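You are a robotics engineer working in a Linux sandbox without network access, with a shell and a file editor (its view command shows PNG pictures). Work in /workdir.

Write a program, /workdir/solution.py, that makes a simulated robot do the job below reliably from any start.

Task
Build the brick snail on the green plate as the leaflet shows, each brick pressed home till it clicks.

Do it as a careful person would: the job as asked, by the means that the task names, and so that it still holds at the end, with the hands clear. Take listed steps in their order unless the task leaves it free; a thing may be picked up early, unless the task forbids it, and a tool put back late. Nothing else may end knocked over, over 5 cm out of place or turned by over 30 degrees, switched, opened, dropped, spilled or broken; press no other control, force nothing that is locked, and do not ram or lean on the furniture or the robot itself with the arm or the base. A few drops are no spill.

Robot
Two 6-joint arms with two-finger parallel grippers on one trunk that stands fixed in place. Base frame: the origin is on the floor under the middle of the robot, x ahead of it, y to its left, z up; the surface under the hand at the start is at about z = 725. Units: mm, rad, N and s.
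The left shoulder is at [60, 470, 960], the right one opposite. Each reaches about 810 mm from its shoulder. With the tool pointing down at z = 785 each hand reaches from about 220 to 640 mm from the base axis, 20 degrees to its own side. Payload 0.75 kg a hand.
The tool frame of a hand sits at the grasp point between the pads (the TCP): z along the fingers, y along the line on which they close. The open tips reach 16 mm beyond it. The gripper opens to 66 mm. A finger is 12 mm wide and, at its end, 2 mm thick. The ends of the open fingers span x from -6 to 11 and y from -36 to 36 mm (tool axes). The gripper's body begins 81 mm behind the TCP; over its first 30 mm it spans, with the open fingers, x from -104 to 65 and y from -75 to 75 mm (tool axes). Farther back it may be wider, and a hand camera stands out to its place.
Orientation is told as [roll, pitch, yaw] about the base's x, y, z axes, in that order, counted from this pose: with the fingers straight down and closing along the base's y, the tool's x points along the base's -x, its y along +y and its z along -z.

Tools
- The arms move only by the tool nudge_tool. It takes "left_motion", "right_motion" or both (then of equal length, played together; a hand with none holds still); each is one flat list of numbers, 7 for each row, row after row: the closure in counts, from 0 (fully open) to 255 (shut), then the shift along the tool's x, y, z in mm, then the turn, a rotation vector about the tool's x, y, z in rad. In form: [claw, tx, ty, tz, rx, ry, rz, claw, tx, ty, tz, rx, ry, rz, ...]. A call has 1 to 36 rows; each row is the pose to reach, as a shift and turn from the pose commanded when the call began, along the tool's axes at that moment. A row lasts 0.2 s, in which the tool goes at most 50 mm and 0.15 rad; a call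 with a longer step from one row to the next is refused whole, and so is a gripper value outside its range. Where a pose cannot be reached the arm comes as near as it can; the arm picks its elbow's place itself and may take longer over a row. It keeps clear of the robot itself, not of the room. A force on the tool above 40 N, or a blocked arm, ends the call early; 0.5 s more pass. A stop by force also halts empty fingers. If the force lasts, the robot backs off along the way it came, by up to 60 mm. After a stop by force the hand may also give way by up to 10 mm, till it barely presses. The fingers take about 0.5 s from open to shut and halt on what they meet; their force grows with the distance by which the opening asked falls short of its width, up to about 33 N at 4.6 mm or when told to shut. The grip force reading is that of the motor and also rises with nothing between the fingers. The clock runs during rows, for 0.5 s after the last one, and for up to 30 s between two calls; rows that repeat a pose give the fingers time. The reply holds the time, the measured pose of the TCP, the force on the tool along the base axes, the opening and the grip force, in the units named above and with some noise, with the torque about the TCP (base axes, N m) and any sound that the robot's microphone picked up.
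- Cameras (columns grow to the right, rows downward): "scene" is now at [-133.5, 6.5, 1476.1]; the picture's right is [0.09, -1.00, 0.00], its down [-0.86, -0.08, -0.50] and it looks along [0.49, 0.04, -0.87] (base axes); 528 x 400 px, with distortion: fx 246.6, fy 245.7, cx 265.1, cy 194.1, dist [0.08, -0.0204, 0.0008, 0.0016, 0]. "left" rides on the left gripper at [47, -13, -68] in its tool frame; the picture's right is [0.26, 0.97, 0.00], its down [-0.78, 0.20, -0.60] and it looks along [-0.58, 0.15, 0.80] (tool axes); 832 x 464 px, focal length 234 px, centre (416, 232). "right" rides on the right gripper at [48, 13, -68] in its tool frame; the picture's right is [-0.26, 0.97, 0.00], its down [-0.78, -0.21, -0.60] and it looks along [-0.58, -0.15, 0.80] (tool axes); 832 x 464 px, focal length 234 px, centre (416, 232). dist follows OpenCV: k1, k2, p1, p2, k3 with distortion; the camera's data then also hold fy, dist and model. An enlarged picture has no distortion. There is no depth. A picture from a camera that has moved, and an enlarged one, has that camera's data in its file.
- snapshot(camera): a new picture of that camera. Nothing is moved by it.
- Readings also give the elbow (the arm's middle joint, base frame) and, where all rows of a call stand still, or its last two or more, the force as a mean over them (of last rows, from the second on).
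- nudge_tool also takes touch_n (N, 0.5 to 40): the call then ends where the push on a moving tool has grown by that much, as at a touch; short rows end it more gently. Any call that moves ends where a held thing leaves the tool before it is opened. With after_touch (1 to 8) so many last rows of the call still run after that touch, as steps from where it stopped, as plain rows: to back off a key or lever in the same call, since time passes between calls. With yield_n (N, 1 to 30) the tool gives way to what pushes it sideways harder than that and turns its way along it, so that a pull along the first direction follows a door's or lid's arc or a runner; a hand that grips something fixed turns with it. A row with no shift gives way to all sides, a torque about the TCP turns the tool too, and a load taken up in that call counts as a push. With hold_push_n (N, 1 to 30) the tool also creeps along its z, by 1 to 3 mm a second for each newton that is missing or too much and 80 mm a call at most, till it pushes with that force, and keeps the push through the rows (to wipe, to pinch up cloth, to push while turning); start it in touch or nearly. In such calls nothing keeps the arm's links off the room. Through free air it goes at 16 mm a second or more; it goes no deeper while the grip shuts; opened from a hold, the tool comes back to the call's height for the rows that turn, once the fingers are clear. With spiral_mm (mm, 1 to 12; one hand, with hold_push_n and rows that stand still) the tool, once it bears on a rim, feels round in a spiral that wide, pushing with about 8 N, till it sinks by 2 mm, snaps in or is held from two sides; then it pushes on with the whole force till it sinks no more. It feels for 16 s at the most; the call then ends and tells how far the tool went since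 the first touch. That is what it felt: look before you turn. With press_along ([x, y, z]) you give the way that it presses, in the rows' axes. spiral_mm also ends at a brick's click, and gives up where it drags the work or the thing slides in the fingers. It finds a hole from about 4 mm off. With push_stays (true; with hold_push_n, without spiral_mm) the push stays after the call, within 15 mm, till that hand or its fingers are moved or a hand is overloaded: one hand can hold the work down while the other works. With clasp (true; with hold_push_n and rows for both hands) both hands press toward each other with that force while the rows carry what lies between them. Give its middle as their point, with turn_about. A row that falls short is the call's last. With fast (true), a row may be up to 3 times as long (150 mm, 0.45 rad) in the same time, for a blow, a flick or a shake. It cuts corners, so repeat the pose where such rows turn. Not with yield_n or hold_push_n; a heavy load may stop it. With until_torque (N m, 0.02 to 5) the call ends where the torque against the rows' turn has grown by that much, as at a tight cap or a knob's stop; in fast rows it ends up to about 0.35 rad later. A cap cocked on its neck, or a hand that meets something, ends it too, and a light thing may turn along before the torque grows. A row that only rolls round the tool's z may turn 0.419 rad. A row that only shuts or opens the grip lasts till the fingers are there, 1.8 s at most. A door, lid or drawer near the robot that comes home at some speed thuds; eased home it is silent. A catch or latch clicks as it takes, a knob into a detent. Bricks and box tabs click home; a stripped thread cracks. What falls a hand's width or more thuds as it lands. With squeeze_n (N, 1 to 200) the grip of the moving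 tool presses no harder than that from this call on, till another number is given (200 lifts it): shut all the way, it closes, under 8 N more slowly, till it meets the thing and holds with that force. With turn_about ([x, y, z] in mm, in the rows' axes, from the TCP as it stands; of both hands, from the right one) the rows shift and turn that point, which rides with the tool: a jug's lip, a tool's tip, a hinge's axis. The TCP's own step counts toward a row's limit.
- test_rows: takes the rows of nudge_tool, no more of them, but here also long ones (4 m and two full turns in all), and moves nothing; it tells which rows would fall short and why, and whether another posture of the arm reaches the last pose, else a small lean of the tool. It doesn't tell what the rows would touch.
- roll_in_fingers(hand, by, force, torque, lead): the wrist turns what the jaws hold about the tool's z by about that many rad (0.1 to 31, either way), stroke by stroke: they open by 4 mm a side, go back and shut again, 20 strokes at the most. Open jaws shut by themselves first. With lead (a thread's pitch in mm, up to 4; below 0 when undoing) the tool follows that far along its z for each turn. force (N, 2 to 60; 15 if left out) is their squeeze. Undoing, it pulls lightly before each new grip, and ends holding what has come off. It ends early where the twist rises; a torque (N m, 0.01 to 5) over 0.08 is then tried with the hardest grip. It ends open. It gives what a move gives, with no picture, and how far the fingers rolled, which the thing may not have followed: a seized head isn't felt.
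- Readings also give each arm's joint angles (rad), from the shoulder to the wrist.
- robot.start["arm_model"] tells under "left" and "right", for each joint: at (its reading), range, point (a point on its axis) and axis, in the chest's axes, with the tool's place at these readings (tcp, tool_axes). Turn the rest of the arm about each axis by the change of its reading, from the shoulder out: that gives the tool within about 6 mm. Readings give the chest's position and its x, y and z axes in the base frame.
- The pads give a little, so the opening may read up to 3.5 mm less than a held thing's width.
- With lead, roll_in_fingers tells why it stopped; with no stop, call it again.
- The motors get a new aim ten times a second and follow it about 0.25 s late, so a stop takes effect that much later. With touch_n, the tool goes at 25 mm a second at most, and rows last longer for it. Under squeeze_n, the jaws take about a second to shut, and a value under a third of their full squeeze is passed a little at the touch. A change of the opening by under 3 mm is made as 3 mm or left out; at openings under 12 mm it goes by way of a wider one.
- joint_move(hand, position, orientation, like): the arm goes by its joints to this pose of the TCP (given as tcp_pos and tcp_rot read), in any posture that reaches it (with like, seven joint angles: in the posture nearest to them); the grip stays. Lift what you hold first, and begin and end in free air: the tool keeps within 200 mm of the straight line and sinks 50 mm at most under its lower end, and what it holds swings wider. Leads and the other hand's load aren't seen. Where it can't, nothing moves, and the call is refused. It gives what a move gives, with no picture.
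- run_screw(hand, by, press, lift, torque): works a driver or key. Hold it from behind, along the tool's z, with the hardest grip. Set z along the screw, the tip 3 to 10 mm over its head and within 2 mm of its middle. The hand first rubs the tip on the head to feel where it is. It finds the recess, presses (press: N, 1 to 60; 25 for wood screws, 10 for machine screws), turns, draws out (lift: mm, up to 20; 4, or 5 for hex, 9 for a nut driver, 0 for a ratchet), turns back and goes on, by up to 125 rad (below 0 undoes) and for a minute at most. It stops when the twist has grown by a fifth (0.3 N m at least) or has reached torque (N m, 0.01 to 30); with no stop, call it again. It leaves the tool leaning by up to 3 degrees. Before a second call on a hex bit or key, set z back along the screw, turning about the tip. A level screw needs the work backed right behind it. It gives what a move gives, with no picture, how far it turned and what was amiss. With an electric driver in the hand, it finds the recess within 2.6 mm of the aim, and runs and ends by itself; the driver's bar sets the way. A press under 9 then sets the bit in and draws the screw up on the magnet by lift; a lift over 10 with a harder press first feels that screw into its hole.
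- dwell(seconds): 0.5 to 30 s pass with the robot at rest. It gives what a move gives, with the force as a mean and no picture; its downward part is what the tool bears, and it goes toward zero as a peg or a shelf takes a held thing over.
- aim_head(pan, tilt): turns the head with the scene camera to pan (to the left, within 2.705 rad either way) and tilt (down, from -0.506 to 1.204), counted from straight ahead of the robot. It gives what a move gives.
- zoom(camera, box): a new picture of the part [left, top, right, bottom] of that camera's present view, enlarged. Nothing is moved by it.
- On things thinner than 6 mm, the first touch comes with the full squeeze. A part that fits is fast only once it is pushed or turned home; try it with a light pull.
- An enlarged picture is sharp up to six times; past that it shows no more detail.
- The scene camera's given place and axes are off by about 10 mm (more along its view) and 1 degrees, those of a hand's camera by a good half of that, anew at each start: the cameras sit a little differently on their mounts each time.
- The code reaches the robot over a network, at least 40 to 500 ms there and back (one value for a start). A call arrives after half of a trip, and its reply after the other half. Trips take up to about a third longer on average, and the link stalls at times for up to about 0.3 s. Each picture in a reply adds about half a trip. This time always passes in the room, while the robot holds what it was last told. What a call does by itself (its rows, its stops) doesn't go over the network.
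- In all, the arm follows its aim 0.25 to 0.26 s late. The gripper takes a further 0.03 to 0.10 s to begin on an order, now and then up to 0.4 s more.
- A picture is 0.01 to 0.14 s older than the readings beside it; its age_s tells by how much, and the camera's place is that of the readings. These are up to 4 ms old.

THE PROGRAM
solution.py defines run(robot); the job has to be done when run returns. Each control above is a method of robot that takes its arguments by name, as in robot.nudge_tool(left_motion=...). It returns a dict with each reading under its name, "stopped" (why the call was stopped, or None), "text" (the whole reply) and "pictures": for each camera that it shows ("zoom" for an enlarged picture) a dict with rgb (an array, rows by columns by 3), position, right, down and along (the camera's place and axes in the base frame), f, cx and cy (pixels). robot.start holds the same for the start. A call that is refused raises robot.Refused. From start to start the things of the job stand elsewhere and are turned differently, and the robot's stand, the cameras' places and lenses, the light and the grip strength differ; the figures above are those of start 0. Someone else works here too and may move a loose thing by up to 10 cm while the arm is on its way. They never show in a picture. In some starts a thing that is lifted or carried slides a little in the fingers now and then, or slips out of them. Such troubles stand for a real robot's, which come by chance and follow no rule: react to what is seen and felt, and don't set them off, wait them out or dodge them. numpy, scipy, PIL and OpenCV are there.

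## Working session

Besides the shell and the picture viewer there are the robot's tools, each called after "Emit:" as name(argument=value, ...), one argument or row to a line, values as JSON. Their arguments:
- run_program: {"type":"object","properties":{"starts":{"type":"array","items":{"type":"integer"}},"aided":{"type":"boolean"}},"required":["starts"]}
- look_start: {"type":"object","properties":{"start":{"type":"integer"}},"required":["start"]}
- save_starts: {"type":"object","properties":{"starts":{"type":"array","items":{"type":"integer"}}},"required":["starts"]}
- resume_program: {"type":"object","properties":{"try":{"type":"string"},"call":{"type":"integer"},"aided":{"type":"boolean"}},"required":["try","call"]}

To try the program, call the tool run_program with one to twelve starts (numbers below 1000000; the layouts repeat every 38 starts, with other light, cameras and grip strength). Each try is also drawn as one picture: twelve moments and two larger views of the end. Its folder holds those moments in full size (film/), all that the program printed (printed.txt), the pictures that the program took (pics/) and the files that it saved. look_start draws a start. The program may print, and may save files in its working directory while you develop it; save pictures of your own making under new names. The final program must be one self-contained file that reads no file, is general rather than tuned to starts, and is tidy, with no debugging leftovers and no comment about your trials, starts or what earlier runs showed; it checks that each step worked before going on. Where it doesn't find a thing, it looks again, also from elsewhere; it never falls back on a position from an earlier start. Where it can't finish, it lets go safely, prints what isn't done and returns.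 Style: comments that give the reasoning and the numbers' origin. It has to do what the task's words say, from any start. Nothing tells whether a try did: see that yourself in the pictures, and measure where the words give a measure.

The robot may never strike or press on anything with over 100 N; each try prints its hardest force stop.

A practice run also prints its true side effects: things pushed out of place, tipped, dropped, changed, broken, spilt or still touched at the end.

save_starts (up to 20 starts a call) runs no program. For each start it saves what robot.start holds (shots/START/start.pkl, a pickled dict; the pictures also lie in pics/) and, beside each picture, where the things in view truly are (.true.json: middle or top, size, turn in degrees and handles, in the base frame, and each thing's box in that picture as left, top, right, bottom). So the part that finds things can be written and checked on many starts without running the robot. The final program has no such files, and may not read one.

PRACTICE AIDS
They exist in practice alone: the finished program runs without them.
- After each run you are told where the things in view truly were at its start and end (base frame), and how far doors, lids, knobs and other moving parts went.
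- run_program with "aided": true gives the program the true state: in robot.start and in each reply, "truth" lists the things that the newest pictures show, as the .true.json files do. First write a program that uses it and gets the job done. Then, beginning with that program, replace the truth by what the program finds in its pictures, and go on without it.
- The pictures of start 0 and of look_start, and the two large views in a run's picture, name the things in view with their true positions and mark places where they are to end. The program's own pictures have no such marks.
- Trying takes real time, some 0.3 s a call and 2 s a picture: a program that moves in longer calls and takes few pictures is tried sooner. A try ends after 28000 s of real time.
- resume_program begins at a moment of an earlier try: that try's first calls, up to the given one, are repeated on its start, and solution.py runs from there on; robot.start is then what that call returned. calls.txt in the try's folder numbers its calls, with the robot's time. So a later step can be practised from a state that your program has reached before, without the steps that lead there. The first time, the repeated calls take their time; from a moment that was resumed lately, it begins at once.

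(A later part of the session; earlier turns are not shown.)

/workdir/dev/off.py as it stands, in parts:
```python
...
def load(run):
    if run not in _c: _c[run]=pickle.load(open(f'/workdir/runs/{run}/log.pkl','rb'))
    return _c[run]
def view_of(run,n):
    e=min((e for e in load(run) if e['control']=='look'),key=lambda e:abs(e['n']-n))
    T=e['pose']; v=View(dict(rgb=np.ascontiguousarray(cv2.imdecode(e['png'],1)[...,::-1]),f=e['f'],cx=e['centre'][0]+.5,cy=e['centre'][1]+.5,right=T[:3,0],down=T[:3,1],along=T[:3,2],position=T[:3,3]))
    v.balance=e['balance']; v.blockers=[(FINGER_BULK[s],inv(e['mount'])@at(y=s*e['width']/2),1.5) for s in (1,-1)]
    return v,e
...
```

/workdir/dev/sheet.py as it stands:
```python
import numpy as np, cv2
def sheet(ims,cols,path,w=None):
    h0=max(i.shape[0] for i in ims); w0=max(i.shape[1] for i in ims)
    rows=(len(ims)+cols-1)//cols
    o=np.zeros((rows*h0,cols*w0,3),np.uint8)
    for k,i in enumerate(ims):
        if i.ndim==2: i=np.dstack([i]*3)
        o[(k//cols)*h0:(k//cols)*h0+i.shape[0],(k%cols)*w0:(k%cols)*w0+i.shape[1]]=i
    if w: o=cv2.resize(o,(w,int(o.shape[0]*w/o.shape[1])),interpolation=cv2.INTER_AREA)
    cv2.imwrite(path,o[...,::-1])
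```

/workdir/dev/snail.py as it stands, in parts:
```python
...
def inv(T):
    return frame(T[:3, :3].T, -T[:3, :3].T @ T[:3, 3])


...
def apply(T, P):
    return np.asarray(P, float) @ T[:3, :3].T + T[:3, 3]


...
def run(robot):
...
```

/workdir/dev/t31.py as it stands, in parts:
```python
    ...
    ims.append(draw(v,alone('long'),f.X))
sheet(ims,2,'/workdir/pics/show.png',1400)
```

```bash
cd /workdir/runs; for d in 017_start{0,2,4,6,8,12,14}; do echo "== $d"; tac $d/printed.txt | grep -m7 -E "spy|LOOKED|PLAN" | tac | cut -c1-170; done
```

```text
== 017_start0
[728 1020s] LOOKED [480.   0. 730.] [('slo', 703, -113, 729, 0.42)]
[728 1020s] PLAN none slope orange [('slope', 'orange', [703.0, -113.0, 729.0], 0.42)]
[731 1026s] LOOKED [480. 200. 730.] [('slo', 703, -113, 729, 0.42)]
[731 1026s] PLAN none slope orange [('slope', 'orange', [703.0, -113.0, 729.0], 0.42)]
[733 1028s] LOOKED [480. 400. 730.] [('slo', 703, -113, 729, 0.42)]
[733 1028s] PLAN none slope orange [('slope', 'orange', [703.0, -113.0, 729.0], 0.42)]
[733 1028s] PLAN none slope orange [('slope', 'orange', [703.0, -113.0, 729.0], 0.42)]
== 017_start2
[618 1334s] LOOKED [480.   0. 730.] [('sqy', 383, 264, 731, 0.85), ('sqy', 322, -221, 729, 0.85), ('sqy', 299, 417, 727, 0.28), ('loy', 293, 277, 728, 0.15), ('loy', 727,
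[618 1334s] PLAN none long yellow [('square', 'yellow', [383.0, 264.0, 731.0], 0.85), ('square', 'yellow', [322.0, -221.0, 729.0], 0.85), ('square', 'yellow', [299.0, 417
[621 1341s] LOOKED [480. 200. 730.] [('sqy', 391, 270, 729, 0.91), ('sqy', 322, -221, 729, 0.85), ('sqy', 299, 417, 727, 0.28), ('loy', 293, 277, 728, 0.15), ('loy', 727,
[621 1341s] PLAN none long yellow [('square', 'yellow', [391.0, 270.0, 729.0], 0.91), ('square', 'yellow', [322.0, -221.0, 729.0], 0.85), ('square', 'yellow', [299.0, 417
[623 1344s] LOOKED [480. 400. 730.] [('sqy', 387, 272, 730, 0.59), ('sqy', 322, -221, 729, 0.85), ('sqy', 299, 417, 727, 0.28), ('loy', 293, 277, 728, 0.15), ('loy', 727,
[623 1344s] PLAN none long yellow [('square', 'yellow', [387.0, 272.0, 730.0], 0.59), ('square', 'yellow', [322.0, -221.0, 729.0], 0.85), ('square', 'yellow', [299.0, 417
[623 1344s] PLAN none long yellow [('square', 'yellow', [387.0, 272.0, 730.0], 0.59), ('square', 'yellow', [322.0, -221.0, 729.0], 0.85), ('square', 'yellow', [299.0, 417
== 017_start4
[1344 2410s] PLAN none long yellow [('square', 'yellow', [325.0, -230.0, 729.0], 0.77), ('long', 'yellow', [431.0, 310.0, 728.0], 0.55)]
[1347 2417s] LOOKED [480. 200. 730.] [('sqy', 325, -230, 729, 0.77), ('loy', 431, 310, 728, 0.55)]
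[1347 2417s] PLAN none long yellow [('square', 'yellow', [325.0, -230.0, 729.0], 0.77), ('long', 'yellow', [431.0, 310.0, 728.0], 0.55)]
[1349 2419s] LOOKED [480. 400. 730.] [('loy', 410, 325, 727, 0.61), ('sqy', 325, -230, 729, 0.77), ('loy', 431, 310, 728, 0.55)]
[1349 2419s] PLAN long yellow left cost 8.1 at [410. 325. 727.] lean [ 0. -0.] yaw 51 spot None real 3354
[1351 2423s]   spy 0.33 [ 9.2  2.3  0.3  0.   0.  -6.7]
[1353 2427s] LOOKED [410. 325. 727.] [('sqy', 325, -230, 729, 0.77), ('loy', 431, 310, 728, 0.55)]
== 017_start6
[812 899s]   spy 0.50 [-1.3 -1.8  0.3  0.   0.  -0.1]
[835 929s] PLAN long yellow left cost 6.0 at [535. 335. 728.] lean [12. -1.] yaw 87 spot None real 2057
[837 940s]   spy 0.37 [ 5.3 16.2  6.4  0.   0.   2.5]
[839 945s] LOOKED [535. 335. 728.] [('loy', 521, 331, 735, 0.73), ('loy', 320, 329, 727, 0.75), ('sqy', 333, -386, 727, 0.8), ('sqy', 384, 127, 727, 0.8)]
[839 945s] PLAN long yellow left cost 6.0 at [521. 331. 735.] lean [12. -0.] yaw 88 spot None real 2073
[841 951s]   spy 0.49 [9.4 1.7 3.  0.  0.  0.7]
[844 954s]   spy 0.48 [-0.7 -2.2 -0.1  0.   0.   0.2]
== 017_start8
[311 468s] LOOKED [ 337. -131.  726.] [('loy', 338, -131, 726, 0.58), ('sqy', 331, -423, 726, 0.76), ('sqy', 387, 85, 727, 0.8)]
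[311 468s] PLAN long yellow right cost 4.5 at [ 338. -131.  726.] lean [ 0. -0.] yaw 83 spot None real 765
[313 471s]   spy 0.35 [-1.   0.3  0.3  0.   0.  -1.9]
[315 473s] LOOKED [ 338. -131.  726.] [('loy', 338, -131, 726, 0.57), ('sqy', 331, -423, 726, 0.76), ('sqy', 387, 85, 727, 0.8)]
[315 473s] PLAN long yellow right cost 4.4 at [ 338. -131.  726.] lean [ 0. -0.] yaw 83 spot None real 772
[317 475s]   spy 0.35 [-0.9  0.2 -1.   0.   0.  -2.2]
[319 478s] LOOKED [ 338. -131.  726.] [('loy', 338, -131, 726, 0.58), ('sqy', 331, -423, 726, 0.76), ('sqy', 387, 85, 727, 0.8)]
== 017_start12
[364 656s] LOOKED [432. -91. 729.] [('loy', 432, -91, 728, 0.58), ('sqy', 301, -418, 727, 0.81), ('sqy', 395, 79, 727, 0.71)]
[364 656s] PLAN long yellow right cost 0.6 at [432. -91. 728.] lean [ 0. -0.] yaw -30 spot None real 1015
[366 661s]   spy 0.39 [-5.4  8.8 -0.8  0.   0.  -6.5]
[368 665s] LOOKED [432. -91. 728.] [('loy', 432, -90, 728, 0.59), ('sqy', 301, -418, 727, 0.81), ('sqy', 395, 79, 727, 0.71)]
[368 665s] PLAN long yellow right cost 0.5 at [432. -90. 728.] lean [ 0. -0.] yaw -30 spot None real 1025
[370 670s]   spy 0.38 [ -4.9  11.6   4.    0.    0.  -12. ]
[372 674s] LOOKED [432. -90. 728.] [('loy', 432, -91, 728, 0.58), ('sqy', 301, -418, 727, 0.81), ('sqy', 395, 79, 727, 0.71)]
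== 017_start14
[308 414s] LOOKED [419.  57. 730.] [('loy', 419, 57, 730, 0.65), ('sqy', 384, 212, 726, 0.76), ('sqy', 346, -271, 726, 0.74)]
[308 414s] PLAN long yellow left cost 5.1 at [419.  57. 730.] lean [-12.  -2.] yaw -81 spot None real 709
[310 418s]   spy 0.40 [ 0.1  2.8 -2.7  0.   0.  -2.9]
[312 420s] LOOKED [419.  57. 730.] [('loy', 418, 57, 730, 0.64), ('sqy', 384, 212, 726, 0.76), ('sqy', 346, -271, 726, 0.74)]
[312 420s] PLAN long yellow left cost 5.1 at [418.  57. 730.] lean [-12.  -2.] yaw -81 spot None real 717
[314 423s]   spy 0.42 [-0.3  3.1 -2.9  0.   0.  -0.8]
[316 425s] LOOKED [418.  57. 730.] [('loy', 419, 57, 729, 0.65), ('sqy', 384, 212, 726, 0.76), ('sqy', 346, -271, 726, 0.74)]
```

```bash
cd /workdir/dev; python3 - <<'EOF'
from off import *
import off
ims=[]
def near(run,p,lo=0,hi=1e9,k=1):
    c=[]
    for e in load(run):
        if e['control']=='look' and lo<=e['n']<=hi and e['load'] is None:
            P=apply(inv(e['pose']),p); uv=P[:2]/P[2]*e['f']+e['centre']
            if P[2]>0 and 100<uv[0]<730 and 80<uv[1]<330: c.append((P[2]/e['f'],e['n'],uv))
    c.sort(key=lambda x:x[0])
    for s,n,uv in c[:k]:
        v,_=view_of(run,n); r=int(55/s); x,y=uv.astype(int)
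        im=np.pad(v.rgb,((r,r),(r,r),(0,0)))[y:y+2*r,x:x+2*r]; im=cv2.resize(im,(320,320),interpolation=cv2.INTER_CUBIC); cv2.putText(im,f'{run[4:]} {n}',(5,18),0,0.6,(0,255,255),2); ims.append(im)
near('017_start0',[397,-136,746],457,k=2); near('017_start2',[400,158,741],44,k=2); near('017_start4',[413,310,753],45,k=2); near('017_start6',[375,-175,738],45,60,k=2)
near('017_start8',[344,-136,742],150,k=1); near('017_start12',[427,-94,755],202,k=1); near('017_start14',[410,53,742],174,k=1)
v,_=view_of('017_start0',167); ims.append(cv2.resize(v.rgb[:,184:648],(320,320)))
sheet(ims,4,'/workdir/pics/show.png',1280)
EOF
```

```text
(no output)
```

View /workdir/pics/show.png

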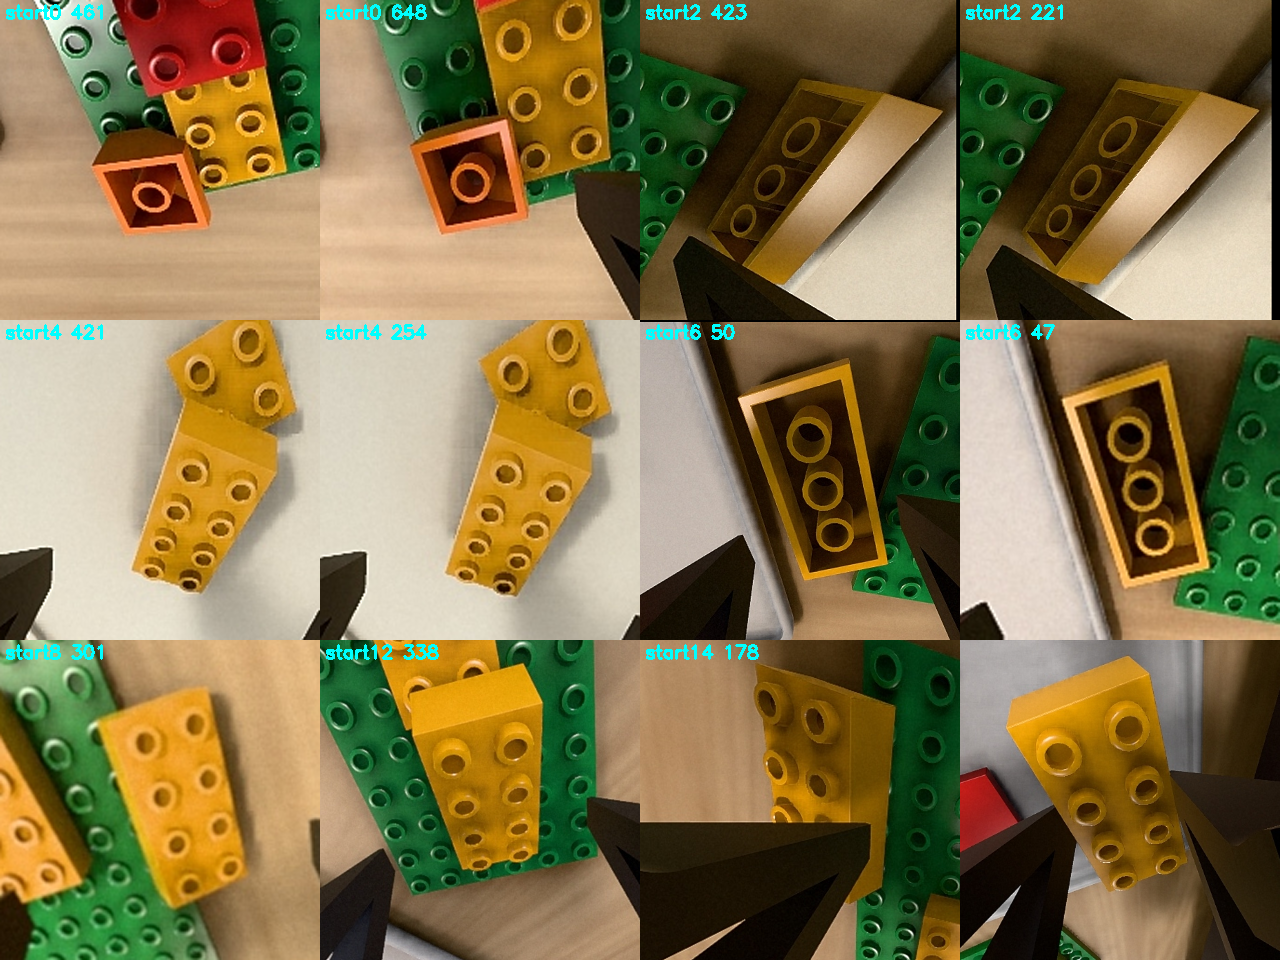

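```bash
cd /workdir && wc -l src/*.py && cat src/a_geometry.py
```

```text
  237 src/a_geometry.py
  351 src/b_vision.py
  233 src/c_arm.py
  694 src/d_builder.py
 1515 total
"""Build the brick snail of the leaflet on the green plate.

The scene camera finds the plate, the trays and the loose bricks. Each brick is then fetched and set under the eye
of the hand's own camera: models of the held brick and of the snail so far are fitted to the same picture, which
gives their offset to about 0.1 mm whatever the arm's readings are worth. Poses are 4x4 matrices; mm, rad and N.
"""
from collections import namedtuple
from contextlib import contextmanager, suppress
from itertools import product

import cv2
import numpy as np
from scipy.optimize import least_squares
from scipy.spatial import ConvexHull
from scipy.spatial.transform import Rotation

cv2.setNumThreads(1)

# The bricks are the usual toy bricks at twice the size. GAP is the play that each side leaves to its neighbour.
PITCH, BRICK_H, PLATE_H, GAP = 16.0, 19.2, 6.4, 0.2
STUD_H, STUD_R, STUD_HOLE, SLOPE_LIP, ROUND_R = 4.2, 4.7, 2.9, 7.2, 7.7
TABLE, TRAY_FLOOR, TRAY_RIM = 725.0, 730.0, 739.0
TIP = 16.0                                   # the fingertips lie this far beyond the TCP

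# The leaflet's steps 2 to 8, brick by brick. x runs from the middle of the 10 x 6 plate toward the snail's head.
Step = namedtuple('Step', 'kind colour x y layer turn')
STEPS = [Step('long', 'yellow', -32, 0, 0, 0), Step('long', 'yellow', 32, 0, 0, 0),
         Step('long', 'red', -16, 0, 1, 0),
         Step('slope', 'orange', -32, 0, 2, np.pi), Step('slope', 'orange', 0, 0, 2, 0),
         Step('tile', 'red', -16, 0, 3, 0),
         Step('square', 'yellow', 48, 0, 1, 0),
         Step('square', 'yellow', 48, 0, 2, 0),
         Step('round', 'black', 56, -8, 3, 0), Step('round', 'black', 56, 8, 3, 0)]


class Trouble(Exception):
    """A step didn't work; the caller clears up, looks again and has another go."""


# ---------------------------------------------------------------- geometry

FINGERS_DOWN = np.diag([-1.0, 1, -1])
UP = np.array([0, 0, 1.0])


def frame(R=np.eye(3), p=(0, 0, 0)):
    T = np.eye(4)
    T[:3, :3], T[:3, 3] = R, p
    return T


def inv(T):
    return frame(T[:3, :3].T, -T[:3, :3].T @ T[:3, 3])


def rot(w):
    return cv2.Rodrigues(np.array(w, float))[0]


def rotvec(R):
    return Rotation.from_matrix(R).as_rotvec()


def at(x=0, y=0, z=0, yaw=0):
    return frame(rot([0, 0, yaw]), (x, y, z))


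def twist(x):
    return frame(rot(x[3:]), x[:3])


def untwist(T):
    return np.r_[T[:3, 3], rotvec(T[:3, :3])]


def apply(T, P):
    return np.asarray(P, float) @ T[:3, :3].T + T[:3, 3]


def raised(T, h):
    return at(z=h) @ T


def wrap(a):
    return (a + np.pi) % (2 * np.pi) - np.pi


def bearing(v):
    return np.arctan2(v[1], v[0])


def level(T, z):
    """The pose T laid flat at the height z."""
    return at(T[0, 3], T[1, 3], z, bearing(T[:, 0]))


def pointing_down(p, yaw):
    return frame(rot([0, 0, yaw]) @ FINGERS_DOWN, p)


def lean_and_yaw(T):
    """A tool's orientation as a lean (a level rotation vector) after a turn about the vertical."""
    axis = np.array([T[1, 2], -T[0, 2], 0.0])
    size = np.linalg.norm(axis)
    lean = axis * np.arctan2(size, -T[2, 2]) / max(size, 1e-9)
    return lean, bearing((rot(-lean) @ T[:3, :3] @ FINGERS_DOWN)[:, 0])


def outside(box, half, P):
    """How far the points P lie outside a rectangle, seen from above; below zero inside it."""
    d = np.abs(apply(inv(box), P)[..., :2]) - half
    return np.linalg.norm(np.maximum(d, 0), axis=-1) + np.minimum(d.max(-1), 0)


# ---------------------------------------------------------------- models of the things

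def circle(r, z, n, centre=(0, 0)):
    """Points, tangents and outward normals of a level circle."""
    a = (np.arange(n) + 0.5) * 2 * np.pi / n
    out = np.c_[np.cos(a), np.sin(a), np.zeros(n)]
    return out * r + [*centre, z], np.cross(UP, out), out


class Shape:
    """A convex body with studs, and points along the edges that a camera can see of it."""

    def __init__(self, corners, studs=(), step=1.5, ring=16, radius=None):
        self.corners, self.studs, self.radius = np.array(corners, float), np.reshape(studs, (-1, 2)), radius
        self.half, self.top = self.corners[:, :2].max(0), self.corners[:, 2].max()
        self.planes = np.unique(ConvexHull(self.corners).equations.round(5) + 0.0, axis=0)
        rows = []

        def add(points, tangent, face1, face2, on_stud=0):
            columns = [np.broadcast_to(v, points.shape) for v in (points, tangent, face1, face2)]
            rows.append(np.c_[np.hstack(columns), np.full(len(points), on_stud)])

        if radius:
            add(*circle(radius, self.top, 40), UP)
            add(*circle(radius, 0, 40), -UP)
        else:
            on = np.abs(self.corners @ self.planes[:, :3].T + self.planes[:, 3]) < 0.01
            for i, j in zip(*np.triu_indices(len(self.planes), 1)):
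                ends = self.corners[on[:, i] & on[:, j]]
                if len(ends) == 2:
                    d = ends[1] - ends[0]
                    n = max(2, int(np.linalg.norm(d) / step))
                    add(ends[0] + np.outer((np.arange(n) + 0.5) / n, d), d / np.linalg.norm(d),
                        self.planes[i, :3], self.planes[j, :3])
        for centre in self.studs:
            for r, n in ((STUD_R, ring), (STUD_HOLE, ring * 3 // 4)):
                add(*circle(r, self.top + STUD_H, n, centre)[:2], UP, UP, 1)
        self.rows = np.vstack(rows)

    def edges(self, eye):
        """Rows of (point, tangent, 1 if on a stud) that face the eye."""
        sight = eye - self.rows[:, :3]
        sight /= np.linalg.norm(sight, axis=1)[:, None]
        facing = np.maximum((sight * self.rows[:, 6:9]).sum(1), (sight * self.rows[:, 9:12]).sum(1)) > 0.03
        e = self.rows[facing][:, [0, 1, 2, 3, 4, 5, 12]]
        if self.radius and np.hypot(*eye[:2]) > 1.5 * self.radius:
            for side in (1, -1):                          # the two lines where the sight grazes a cylinder
                a = bearing(eye) + side * np.arccos(self.radius / np.hypot(*eye[:2]))
                e = np.r_[e, [[self.radius * np.cos(a), self.radius * np.sin(a), z, 0, 0, 1, 0]
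                              for z in np.arange(1, self.top, 1.5)]]
        if len(self.studs):                               # studs hide bits of the top's far edges
            rim = np.flatnonzero((e[:, 6] == 0) & (e[:, 2] > self.top - 0.1))
            ray = (eye - e[rim, :3]) / (eye[2] - e[rim, 2:3])
            gaps = [np.linalg.norm((e[rim, :3] + ray * h)[:, None, :2] - self.studs, axis=2).min(1)
                    for h in (0.6 * STUD_H, STUD_H)]
            e = np.delete(e, rim[np.minimum(*gaps) < STUD_R + 0.3], axis=0)
        return e

    def hides(self, eye, P, grow):
        """Which of the points P lie in or behind the body, grown by so many mm."""
        normal, offset = self.planes[:, :3], self.planes[:, 3] - grow
        a, b = P @ normal.T + offset, eye @ normal.T + offset
        with np.errstate(divide='ignore', invalid='ignore'):
            t = a / (a - b)
        enter = np.where((a > 0) & (b <= 0), t, 0).max(1)
        leave = np.where((a <= 0) & (b > 0), t, 1).min(1)
        return (enter < leave - 1e-4) & ~((a > 0) & (b > 0)).any(1)


def block(nx, ny, height, studs=True, **detail):
    x, y = nx * PITCH / 2 - GAP, ny * PITCH / 2 - GAP
    grid = [((i - (nx - 1) / 2) * PITCH, (j - (ny - 1) / 2) * PITCH) for i in range(nx) for j in range(ny)]
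    return Shape(list(product((-x, x), (-y, y), (0, height))), grid if studs else (), **detail)


def slope_brick():
    e = PITCH - GAP
    side = [(-e, 0), (e, 0), (e, SLOPE_LIP), (0, BRICK_H), (-e, BRICK_H)]
    return Shape([(x, y, z) for x, z in side for y in (-e, e)], [(-8, -8), (-8, 8)])


# A shape's frame sits in the middle of its underside. The slope falls toward its +x.
SHAPES = dict(plate=block(10, 6, PLATE_H, step=2.5, ring=12), long=block(4, 2, BRICK_H), square=block(2, 2, BRICK_H),
              tile=block(2, 2, PLATE_H, studs=False), slope=slope_brick(),
              round=Shape(np.r_[circle(ROUND_R, 0, 16)[0], circle(ROUND_R, BRICK_H - GAP, 16)[0]], [(0, 0)], radius=ROUND_R))
TURN_OF_SYMMETRY = dict(long=np.pi, square=np.pi / 2, tile=np.pi / 2, slope=2 * np.pi, round=np.pi / 8)
KINDS_OF = dict(yellow=('long', 'square'), red=('long', 'tile'), orange=('slope',), black=('round',))


def alone(kind):
    return [(SHAPES[kind], np.eye(4))]


def seat_of(step):
    return at(step.x, step.y, PLATE_H + step.layer * BRICK_H, step.turn)


class FingerOutline:
    """The three edges of a finger that its hand's camera sees against the table (tool axes, pad at y = 0)."""

    def __init__(self, side):
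        line = np.array([(11, 15.1, -14), (4.8, 1.5, TIP), (4.8, 0, TIP), (-4.8, 0, TIP), (-15.7, 3.1, -14)])
        line, rows = line * [1, side, 1], []
        for a, b, first, last, n in ((0, 1, 0.3, 0.97, 24), (2, 3, 0.08, 0.92, 16), (3, 4, 0.03, 1, 24)):
            d = line[b] - line[a]
            rows += [[*(line[a] + t * d), *(d / np.linalg.norm(d)), 0] for t in np.linspace(first, last, n)]
        self.rows = np.array(rows)

    def edges(self, eye):
        return self.rows

    def hides(self, eye, P, grow):
        return np.zeros(len(P), bool)


def finger_bulk(side):
    tip = [(x, y, TIP) for x in (-4.8, 4.8) for y in (0, 1.5)]
    root = [(-26, 6, -42), (26, 6, -42), (17, 28, -42), (-17, 28, -42)]
    return Shape(np.array(tip + root) * [1, side, 1])


FINGER_OUTLINE = {side: FingerOutline(side) for side in (1, -1)}
FINGER_BULK = {side: finger_bulk(side) for side in (1, -1)}
```

```bash
cd /workdir && cat src/b_vision.py
```

```text
# ---------------------------------------------------------------- fitting models to pictures

# X is a model's pose in the camera, score the share of its visible edge that was found in the picture:
# 0.55 to 0.9 where it lies right, under 0.4 where it doesn't.
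Fit = namedtuple('Fit', 'X score')
Brick = namedtuple('Brick', 'kind colour pose score')
GOOD_FIT, FAIR_FIT = 0.45, 0.4               # the second for the plate from afar, where blur costs its studs 0.15
SURE = 0.57                                  # more than a brick's model makes of shadows or of other bricks' edges


class View:
    """A picture with its camera. blockers are (shape, pose in the camera, margin) of things in the way."""

    def __init__(self, picture):
        self.rgb, self.f = picture['rgb'], picture['f']
        self.centre = np.array([picture['cx'], picture['cy']]) - 0.5
        U, _, V = np.linalg.svd(np.c_[picture['right'], picture['down'], picture['along']])
        self.pose = frame(U @ V, picture['position'])
        self.size = np.array(self.rgb.shape[1::-1])
        self.tone = cv2.GaussianBlur(self.rgb.astype(np.float32), (0, 0), 0.8)
        self.blockers, self.balance = [], np.ones(3, np.float32)

    def project(self, P):
        return P[..., :2] / np.maximum(P[..., 2:], 1) * self.f + self.centre

    def free(self):
        """1 where no blocker stands in the picture."""
        mask = np.ones(self.rgb.shape[:2], np.uint8)
        for shape, X, _ in self.blockers:
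            hull = cv2.convexHull(np.clip(self.project(apply(X, shape.corners)), -5000, 5000).astype(np.int32))
            cv2.fillConvexPoly(mask, hull, 0)
            cv2.polylines(mask, [hull], True, 0, 7)
        return mask

    def tint(self, colour):
        return tint(self.tone * self.balance, colour)


def table_balance(rgb):
    """Gains that take out a camera's cast and exposure: they bring the bare table to a standard beige."""
    c = rgb.reshape(-1, 3).astype(np.float32)
    warmth = (c[:, 0] - c[:, 2]) / (c[:, 0] + 10)
    wood = c[(warmth > 0.22) & (warmth < 0.55) & (c[:, 0] > c[:, 1]) & (c[:, 0] > np.percentile(c[:, 0], 40))]
    return np.float32([200, 162, 120]) / np.median(wood, axis=0) if len(wood) else np.ones(3, np.float32)


def tint(c, colour):
    """How much each pixel of a balanced picture looks like that colour, 0 to 1.

    Glare adds white light, which leaves (g - b) / (r - b) alone when it is taken of the light, the squares of the
    values: 0.45 for yellow, 0.19 for orange, 0.02 for red. The table shares its hue with yellow, but has a
    saturation of only 0.38, and more only where it lies in deep shade."""
    r, g, b = c[..., 0], c[..., 1], c[..., 2]
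    saturation, hue = (r - b) / (r + 10), (g * g - b * b) / np.maximum(r * r - b * b, 1)

    def ramp(v, low, high):
        return np.clip((v - low) / (high - low), 0, 1)

    return {'yellow': lambda: ramp(saturation, 0.5, 0.64) * ramp(hue, 0.26, 0.34) * ramp(r, 40, 80),
            'orange': lambda: ramp(saturation, 0.45, 0.6) * ramp(hue, 0.06, 0.1) * ramp(hue, 0.32, 0.26) * ramp(r, 50, 110),
            'red': lambda: ramp(saturation, 0.25, 0.45) * ramp(hue, 0.1, 0.06) * ramp(r, 25, 50),
            'black': lambda: ramp(c.max(-1), 75, 45) * ramp(r - b, 55, 35),
            'green': lambda: ramp((g - r) / (g + 20), 0, 0.1),
            'wood': lambda: ramp(saturation, 0.26, 0.32) * ramp(saturation, 0.56, 0.5) * ramp(hue, 0.2, 0.3) * ramp(r, 60, 90),
            'pale': lambda: ramp(saturation, 0.28, 0.22) * ramp(r, 90, 110)}[colour]()


def visible(view, parts, X):
    """Rows of (point, tangent, on a stud, part's number) of the parts [(shape, pose)] that the view can see."""
    eye, rows = inv(X)[:3, 3], []
    for k, (shape, A) in enumerate(parts):
        e = shape.edges(apply(inv(A), eye))
        rows.append(np.c_[apply(A, e[:, :3]), e[:, 3:6] @ A[:3, :3].T, e[:, 6], np.full(len(e), k)])
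    e = np.vstack(rows)
    P = apply(X, e[:, :3])
    uv = view.project(P)
    e = e[(P[:, 2] > 15) & (uv > 3).all(1) & (uv < view.size - 4).all(1)]
    for k, (shape, A) in enumerate(parts if len(parts) > 1 else ()):
        e = e[(e[:, 7] == k) | ~shape.hides(apply(inv(A), eye), apply(inv(A), e[:, :3]), -0.05)]
    for shape, Y, margin in view.blockers:
        e = e[~shape.hides(inv(Y)[:3, 3], apply(inv(Y) @ X, e[:, :3]), margin)]
    return e


def probe(view, e, X, reach):
    """Across each edge point: where the picture has edges (px), how clear they are, and how the pose moves the point."""
    P = apply(X, e[:, :3])
    uv = view.project(P)
    along = view.project(P + 0.1 * e[:, 3:6] @ X[:3, :3].T) - uv
    along /= np.linalg.norm(along, axis=1)[:, None] + 1e-9
    across, steps = np.c_[-along[:, 1], along[:, 0]], np.arange(-reach - 2, reach + 3)
    profile = 0
    for side in (-1, 0, 1):
        grid = ((uv + side * along)[:, None] + across[:, None] * steps[:, None]).astype(np.float32)
        profile = profile + cv2.remap(view.tone, grid, None, cv2.INTER_LINEAR, borderMode=cv2.BORDER_REPLICATE) / 3
    slope = np.linalg.norm(profile[:, 2:] - profile[:, :-2], axis=2) / 2
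    before, here, after = slope[:, :-2], slope[:, 1:-1], slope[:, 2:]
    where = steps[2:-2] + np.clip(0.5 * (before - after) / np.minimum(before - 2 * here + after, -1e-9), -0.5, 0.5)
    contrast = here / (profile[:, 2:-2].mean(2) + 30)      # relative, so that edges in shade count; grain gives 0.02
    clear = np.where((here >= before) & (here > after), contrast ** 2 / (contrast ** 2 + 0.04 ** 2), 0)
    pull = (np.c_[across, -(across * P[:, :2]).sum(1) / P[:, 2]] * (view.f / P[:, 2:])) @ X[:3, :3]
    return where, clear, np.c_[pull, np.cross(e[:, :3], pull)]


def fit(view, parts, X, sigma, spreads, prior=None, studs=True):
    """Pull a model onto the picture's edges, heeding those within ever smaller spreads (mm) of its own.

    sigma tells how far the pose may leave the prior, as a shift and a turn in the model's axes."""
    prior, stiffness = X if prior is None else prior, np.diag(1 / np.square(sigma))
    for spread in spreads:
        e = visible(view, parts, X)
        e = e if studs else e[e[:, 6] == 0]
        if len(e) < 12:
            return Fit(X, 0.0)
        px = max(0.6, spread * view.f / np.median(apply(X, e[:, :3])[:, 2]))
        where, clear, J = probe(view, e, X, int(np.ceil(2.5 * px)) + 1)
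        x, off = np.zeros(6), untwist(inv(prior) @ X)
        for _ in range(5):
            weight = clear * np.exp(-0.5 * ((where - (J @ x)[:, None]) / px) ** 2)
            total = weight.sum(1)
            trusted = J.T * total / (total + 0.15) / (4 * px) ** 2    # neighbouring points err together, hence the 4
            aim = (weight * where).sum(1) / (total + 1e-9)
            x = np.linalg.solve(trusted @ J + stiffness, trusted @ aim - stiffness @ off)
        X = X @ twist(x)
    return Fit(X, float(weight.max(1).mean()))


def search(view, parts, X, reach, yaws, colour=None, blur=1.2):
    """The best places, best first, for a model that is slid (mm) and turned in its own level plane.

    The picture is laid out on the plane of the first part's top, where sliding the model only shifts its pattern."""
    top, eye = parts[0][0].top, inv(X)[:3, 3]
    radius = max(np.linalg.norm(apply(A, shape.corners)[:, :2], axis=1).max() for shape, A in parts)
    scale = float(np.clip(view.f / np.linalg.norm(eye), 0.8, 1.6 / blur))
    m = int((radius + 6 + min(25 * np.hypot(*eye[:2]) / max(eye[2] - top, 1), 60)) * scale)
    n = m + int(reach * scale)
    plane = np.array([[1 / scale, 0, -n / scale], [0, 1 / scale, -n / scale], [0, 0, top], [0, 0, 1]])
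    to_picture = np.array([[view.f, 0, view.centre[0]], [0, view.f, view.centre[1]], [0, 0, 1]]) @ (X @ plane)[:3]

    def laid_out(image, border=cv2.BORDER_CONSTANT):
        return cv2.warpPerspective(image, to_picture, (2 * n + 1,) * 2, borderMode=border,
                                   flags=cv2.INTER_LINEAR | cv2.WARP_INVERSE_MAP)

    def onto_plane(P):
        return (eye + (P - eye) * ((top - eye[2]) / (P[:, 2:] - eye[2])))[:, :2] * scale + m

    # Edges are told by twice their angle, so that it doesn't matter which side is the brighter one.
    tone = cv2.GaussianBlur(np.log(laid_out(view.tone, cv2.BORDER_REPLICATE) + 30), (0, 0), 0.6)
    free = cv2.erode(laid_out(view.free()), np.ones((3, 3), np.uint8)).astype(np.float32)
    gx, gy = (cv2.Sobel(tone, -1, *d, ksize=3, scale=1 / 8) for d in ((1, 0), (0, 1)))
    xx, yy, xy = (gx * gx).sum(2), (gy * gy).sum(2), (gx * gy).sum(2)
    field = np.dstack([xx - yy, 2 * xy]) * (free / (xx + yy + 0.04 ** 2))[..., None]
    field = cv2.GaussianBlur(field, (0, 0), 0.6 * blur * scale)
    coloured = None if colour is None else (2 * laid_out(view.tint(colour)) - 1) * free
    found = []
    for yaw in yaws:
        Z = at(yaw=yaw)
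        e = visible(view, parts, X @ Z)
        if len(e) < 12:
            continue
        P = apply(Z, e[:, :3])
        uv = onto_plane(P)
        angle = 2 * bearing((onto_plane(P + 0.1 * e[:, 3:6] @ Z[:3, :3].T) - uv).T)
        column, row = np.clip(uv.round().astype(int), 0, 2 * m).T
        pattern = np.zeros((2 * m + 1, 2 * m + 1, 2), np.float32)
        np.add.at(pattern, (row, column), -np.c_[np.cos(angle), np.sin(angle)] / len(e))
        score = cv2.matchTemplate(field, pattern, cv2.TM_CCORR)
        if colour:                                   # the colour within the outline and none in 4 mm around it
            body = np.zeros(pattern.shape[:2], np.uint8)
            cv2.fillConvexPoly(body, cv2.convexHull(onto_plane(apply(Z, parts[0][0].corners)).round().astype(np.int32)), 1)
            rim = cv2.dilate(body, np.ones((2 * int(4 * scale) + 1,) * 2, np.uint8)) - body
            contrast = (body / body.sum() - rim / max(rim.sum(), 1)).astype(np.float32)
            score += 0.25 * cv2.matchTemplate(coloured, contrast, cv2.TM_CCORR)
        _, best, _, spot = cv2.minMaxLoc(score)
        found.append(Fit(X @ at(*(np.array(spot) - (n - m)) / scale, 0, yaw), best))
    return sorted(found, key=lambda f: -f.score)


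def find_mount(view, stated, width):
    """Where a hand's camera truly sits in the tool's frame, from the outlines of its two fingers."""
    parts = [(FINGER_OUTLINE[side], at(y=side * width / 2)) for side in (1, -1)]
    tone, grey = view.tone, view.rgb.max(2).astype(np.float32)
    dark = 200 * np.clip(grey / np.percentile(grey, 75), 0.2, 0.65)     # first only black against not black
    view.tone, view.blockers = cv2.GaussianBlur(np.dstack([dark] * 3), (0, 0), 0.8), []
    rough = fit(view, parts, inv(stated), [15, 15, 15, 0.003, 0.003, 0.003], (8, 6, 4, 2, 1, 0.5, 0.3))
    view.tone = tone
    fine = fit(view, parts, rough.X, [15, 15, 15, 0.01, 0.01, 0.01], (0.4, 0.3, 0.3), prior=inv(stated))
    return inv(fine.X), fine.score


def best_of(fits):
    return max(fits, key=lambda f: f.score, default=Fit(np.eye(4), 0.0))


def count_studs(view, parts, X):
    """The model moved to the right row of studs, and how many studs' worth of green the picture shows on it there.

    Edges match nearly as well a row or two further on, but then green is left outside the plate's outline, or warm
    colour (table, bricks) gets inside it. Glare and blocked spots count for neither; in doubt the model stays."""
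    x, y = np.meshgrid(np.arange(-126, 127, 4.0), np.arange(-78, 79, 4.0))            # 16 samples to a stud
    P = np.c_[x.ravel(), y.ravel(), np.full(x.size, PLATE_H)]
    uv = view.project(apply(X, P)).round().astype(int)
    seen = (apply(X, P)[:, 2] > 15) & (uv >= 0).all(1) & (uv < view.size).all(1)
    P, (column, row), eye = P[seen], uv[seen].T, inv(X)[:3, 3]
    r, g, _ = (view.tone[row, column] * view.balance).T
    lead = (g - r) / (g + r + 20)                                                       # -0.1 for the table
    green = np.sign(lead) * np.clip((np.abs(lead) - 0.02) / 0.05, 0, 1) * view.free()[row, column] / 16

    def shown(move):
        bare = outside(move, SHAPES['plate'].half, P) < 0
        for shape, A in parts[1:]:
            bare[bare] = ~shape.hides(apply(inv(move @ A), eye), apply(inv(move @ A), P[bare]), 0)
        return green[bare].sum()

    moves = [at(i * PITCH, j * PITCH) for i in range(-3, 4) for j in range(-2, 3)]
    move = max(moves, key=lambda move: shown(move) - 0.6 * np.abs(move[:2, 3]).sum() / PITCH)
    return X @ move, shown(move)


def find_snail(view, parts, X, reach, yaws):
    """Search for the plate with what is built on it. A fit to less than five studs' worth of green is worth less."""
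    sigma, starts, fits = [10, 10, 10, 0.07, 0.07, 0.07], [X], []
    for rough in search(view, parts, X, reach, yaws, 'green', blur=1.5)[:2]:
        starts += [rough.X, fit(view, parts, rough.X, sigma, (4, 3, 2, 1), studs=False).X]
    for start in starts:
        found = fit(view, parts, start, sigma, (2, 1.5, 1, 1))
        for _ in range(2):
            counted, green = count_studs(view, parts, found.X)
            found = fit(view, parts, counted, sigma, (1, 0.5, 0.3, 0.3))
        fits.append(Fit(found.X, found.score * min(green / 5, 1)))
    return best_of(fits)


# ---------------------------------------------------------------- finding things on the table

LARGEST_PATCH = 6000                          # mm^2: twice what a 2 x 4 brick covers in a slanting view


def disc(diameter):
    return cv2.getStructuringElement(cv2.MORPH_ELLIPSE, (diameter, diameter))


class Overhead:
    """Views laid out on a level plane at one pixel to the mm: columns along the base's x, rows along its y."""

    def __init__(self, views, low, high, z):
        self.views, self.low, self.z = views, np.array(low, float), z
        x, y = np.meshgrid(np.arange(low[0], high[0]), np.arange(low[1], high[1]))
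        points = np.dstack([x, y, np.full(x.shape, z)])
        self.tone, self.seen = np.zeros(points.shape, np.float32), np.zeros(x.shape, np.uint8)
        self.source, inset = np.zeros(x.shape, int), np.zeros(x.shape)
        for k, view in enumerate(views):
            uv = view.project(apply(inv(view.pose), points)).astype(np.float32)
            margin = np.minimum(uv, view.size - 1 - uv).min(2)
            take = margin > inset
            self.tone[take] = (cv2.remap(view.tone, uv, None, cv2.INTER_LINEAR) * view.balance)[take]
            self.seen[take] = cv2.remap(view.free(), uv, None, cv2.INTER_NEAREST)[take]
            self.source[take], inset[take] = k, margin[take]

    def mask(self, colour):
        tone = self.tone
        if colour in KINDS_OF:
            # Glare can bleach a brick to the table's beige. An island of colour in a grey tray is a brick all the
            # same, so there most of the white is taken out.
            warm = (tone[..., 0] - tone[..., 2] > 0.3 * (tone[..., 0] + 10)).astype(np.uint8)
            _, label, stats, _ = cv2.connectedComponentsWithStats(cv2.morphologyEx(warm, cv2.MORPH_OPEN, disc(7)))
            island = (stats[label, cv2.CC_STAT_AREA] < LARGEST_PATCH) & (colour != 'black')
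            tone = tone - 0.6 * (island * tone.min(2))[..., None]
        return (tint(tone, colour) > 0.5).astype(np.uint8) * self.seen

    def patches(self, colour, least, most):
        """Outlines (base x, y) of the patches of a colour with an area within bounds, the largest first."""
        mask = self.mask(colour)
        if colour != 'black':                        # glare may leave only the studs coloured
            mask = cv2.morphologyEx(mask, cv2.MORPH_CLOSE, disc(9))
        mask = cv2.morphologyEx(mask, cv2.MORPH_OPEN, disc(9))             # lines of shade are thinner
        outlines = cv2.findContours(mask, cv2.RETR_EXTERNAL, cv2.CHAIN_APPROX_NONE)[0]
        outlines = sorted((o for o in outlines if least < cv2.contourArea(o) < most), key=cv2.contourArea, reverse=True)
        return [(o[:, 0] + self.low).astype(np.float32) for o in outlines]

    def room(self, colour):
        """For each point, how far (mm) a surface of this colour stays bare around it."""
        bare = cv2.morphologyEx(self.mask(colour), cv2.MORPH_CLOSE, disc(3))
        return cv2.distanceTransform(bare, cv2.DIST_L2, 5)

    def view_of(self, p):
        column, row = np.clip(p[:2] - self.low, 0, np.array(self.seen.shape[::-1]) - 1).astype(int)
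        return self.views[self.source[row, column]]


def rectangle(outline, z):
    """The pose of the smallest rectangle round an outline, its x along the longer side."""
    centre, size, angle = cv2.minAreaRect(outline)
    return at(*centre, z, np.radians(angle + 90 * (size[1] > size[0])))


def overlap(view, kind, X, outline, z):
    """Area of intersection over area of union, of a brick's silhouette and a patch laid out at the height z."""
    eye, P = view.pose[:3, 3], apply(view.pose @ X, SHAPES[kind].corners)
    silhouette = cv2.convexHull((eye + (P - eye) * (z - eye[2]) / (P[:, 2:] - eye[2]))[:, :2].astype(np.float32))
    patch = cv2.convexHull(outline)
    both = cv2.intersectConvexConvex(silhouette, patch)[0]
    return both / (cv2.contourArea(silhouette) + cv2.contourArea(patch) - both)


def match_brick(view, kind, colour, pose, reach, yaws):
    """An upright brick of this kind near a pose: its pose in the camera and score."""
    return best_of(fit(view, alone(kind), rough.X, [8, 8, 4, 0.02, 0.02, 0.1], (1.5, 1, 0.7, 0.5, 0.3, 0.25))
                   for rough in search(view, alone(kind), inv(view.pose) @ pose, reach, yaws, colour)[:2])


def plainly_seen(view, brick):
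    """On the snail a model may fit the edges of the bricks under it, so it must show some of its own colour too."""
    corners = view.project(apply(inv(view.pose) @ brick.pose, SHAPES[brick.kind].corners)).astype(np.int32)
    body = cv2.fillConvexPoly(np.zeros(view.rgb.shape[:2], np.uint8), cv2.convexHull(corners), 1)
    return brick.score > SURE and cv2.mean(view.tint(brick.colour), body)[0] > 0.15


def find_plate(above, parts, last):
    """The plate among the green patches, or None. Of its two ends, the head is that nearer to the last pose's."""
    found = []
    for outline in above.patches('green', 2000, 30000):
        box = rectangle(outline, TABLE)
        if last is not None and box[:3, 0] @ last[:3, 0] < 0:
            box = box @ at(yaw=np.pi)
        view = above.view_of(box[:3, 3])
        f = find_snail(view, parts, inv(view.pose) @ box, 20 if len(parts) == 1 else 45, np.radians([-4, 0, 4]))
        found.append((f.score, view.pose @ f.X))
    score, pose = max(found, key=lambda f: f[0], default=(0, None))
    return pose if score > FAIR_FIT else None


def find_bricks(above, colours, plate):
    """For each patch of these colours in the views, the upright brick that explains it best."""
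    printed = [cv2.convexHull(o) for o in above.patches('green', 500, np.inf)       # the leaflet's pictures
               if outside(plate, SHAPES['plate'].half, [*o.mean(0), TABLE]) > 30]
    found = []
    for colour in colours:
        for outline in above.patches(colour, 100, 900 if colour == 'black' else LARGEST_PATCH):
            centre = outline.mean(0)
            if any(cv2.pointPolygonTest(hull, centre.tolist(), True) > -3 for hull in printed):
                continue
            view, guesses = above.view_of(centre), []
            for kind in KINDS_OF[colour]:
                yaws = [0] if kind == 'round' else np.arange(0, TURN_OF_SYMMETRY[kind], np.pi / 24)
                f = match_brick(view, kind, colour, at(*centre, (TABLE + TRAY_FLOOR) / 2), 22, yaws)
                if f.score > 0:
                    cover = overlap(view, kind, f.X, outline, above.z)
                    guesses.append(Brick(kind, colour, view.pose @ f.X, (f.score + cover) / 2))
            found += sorted(guesses, key=lambda b: b.score)[-1:]
    return [b._replace(pose=level(b.pose, b.pose[2, 3])) for b in found]
```

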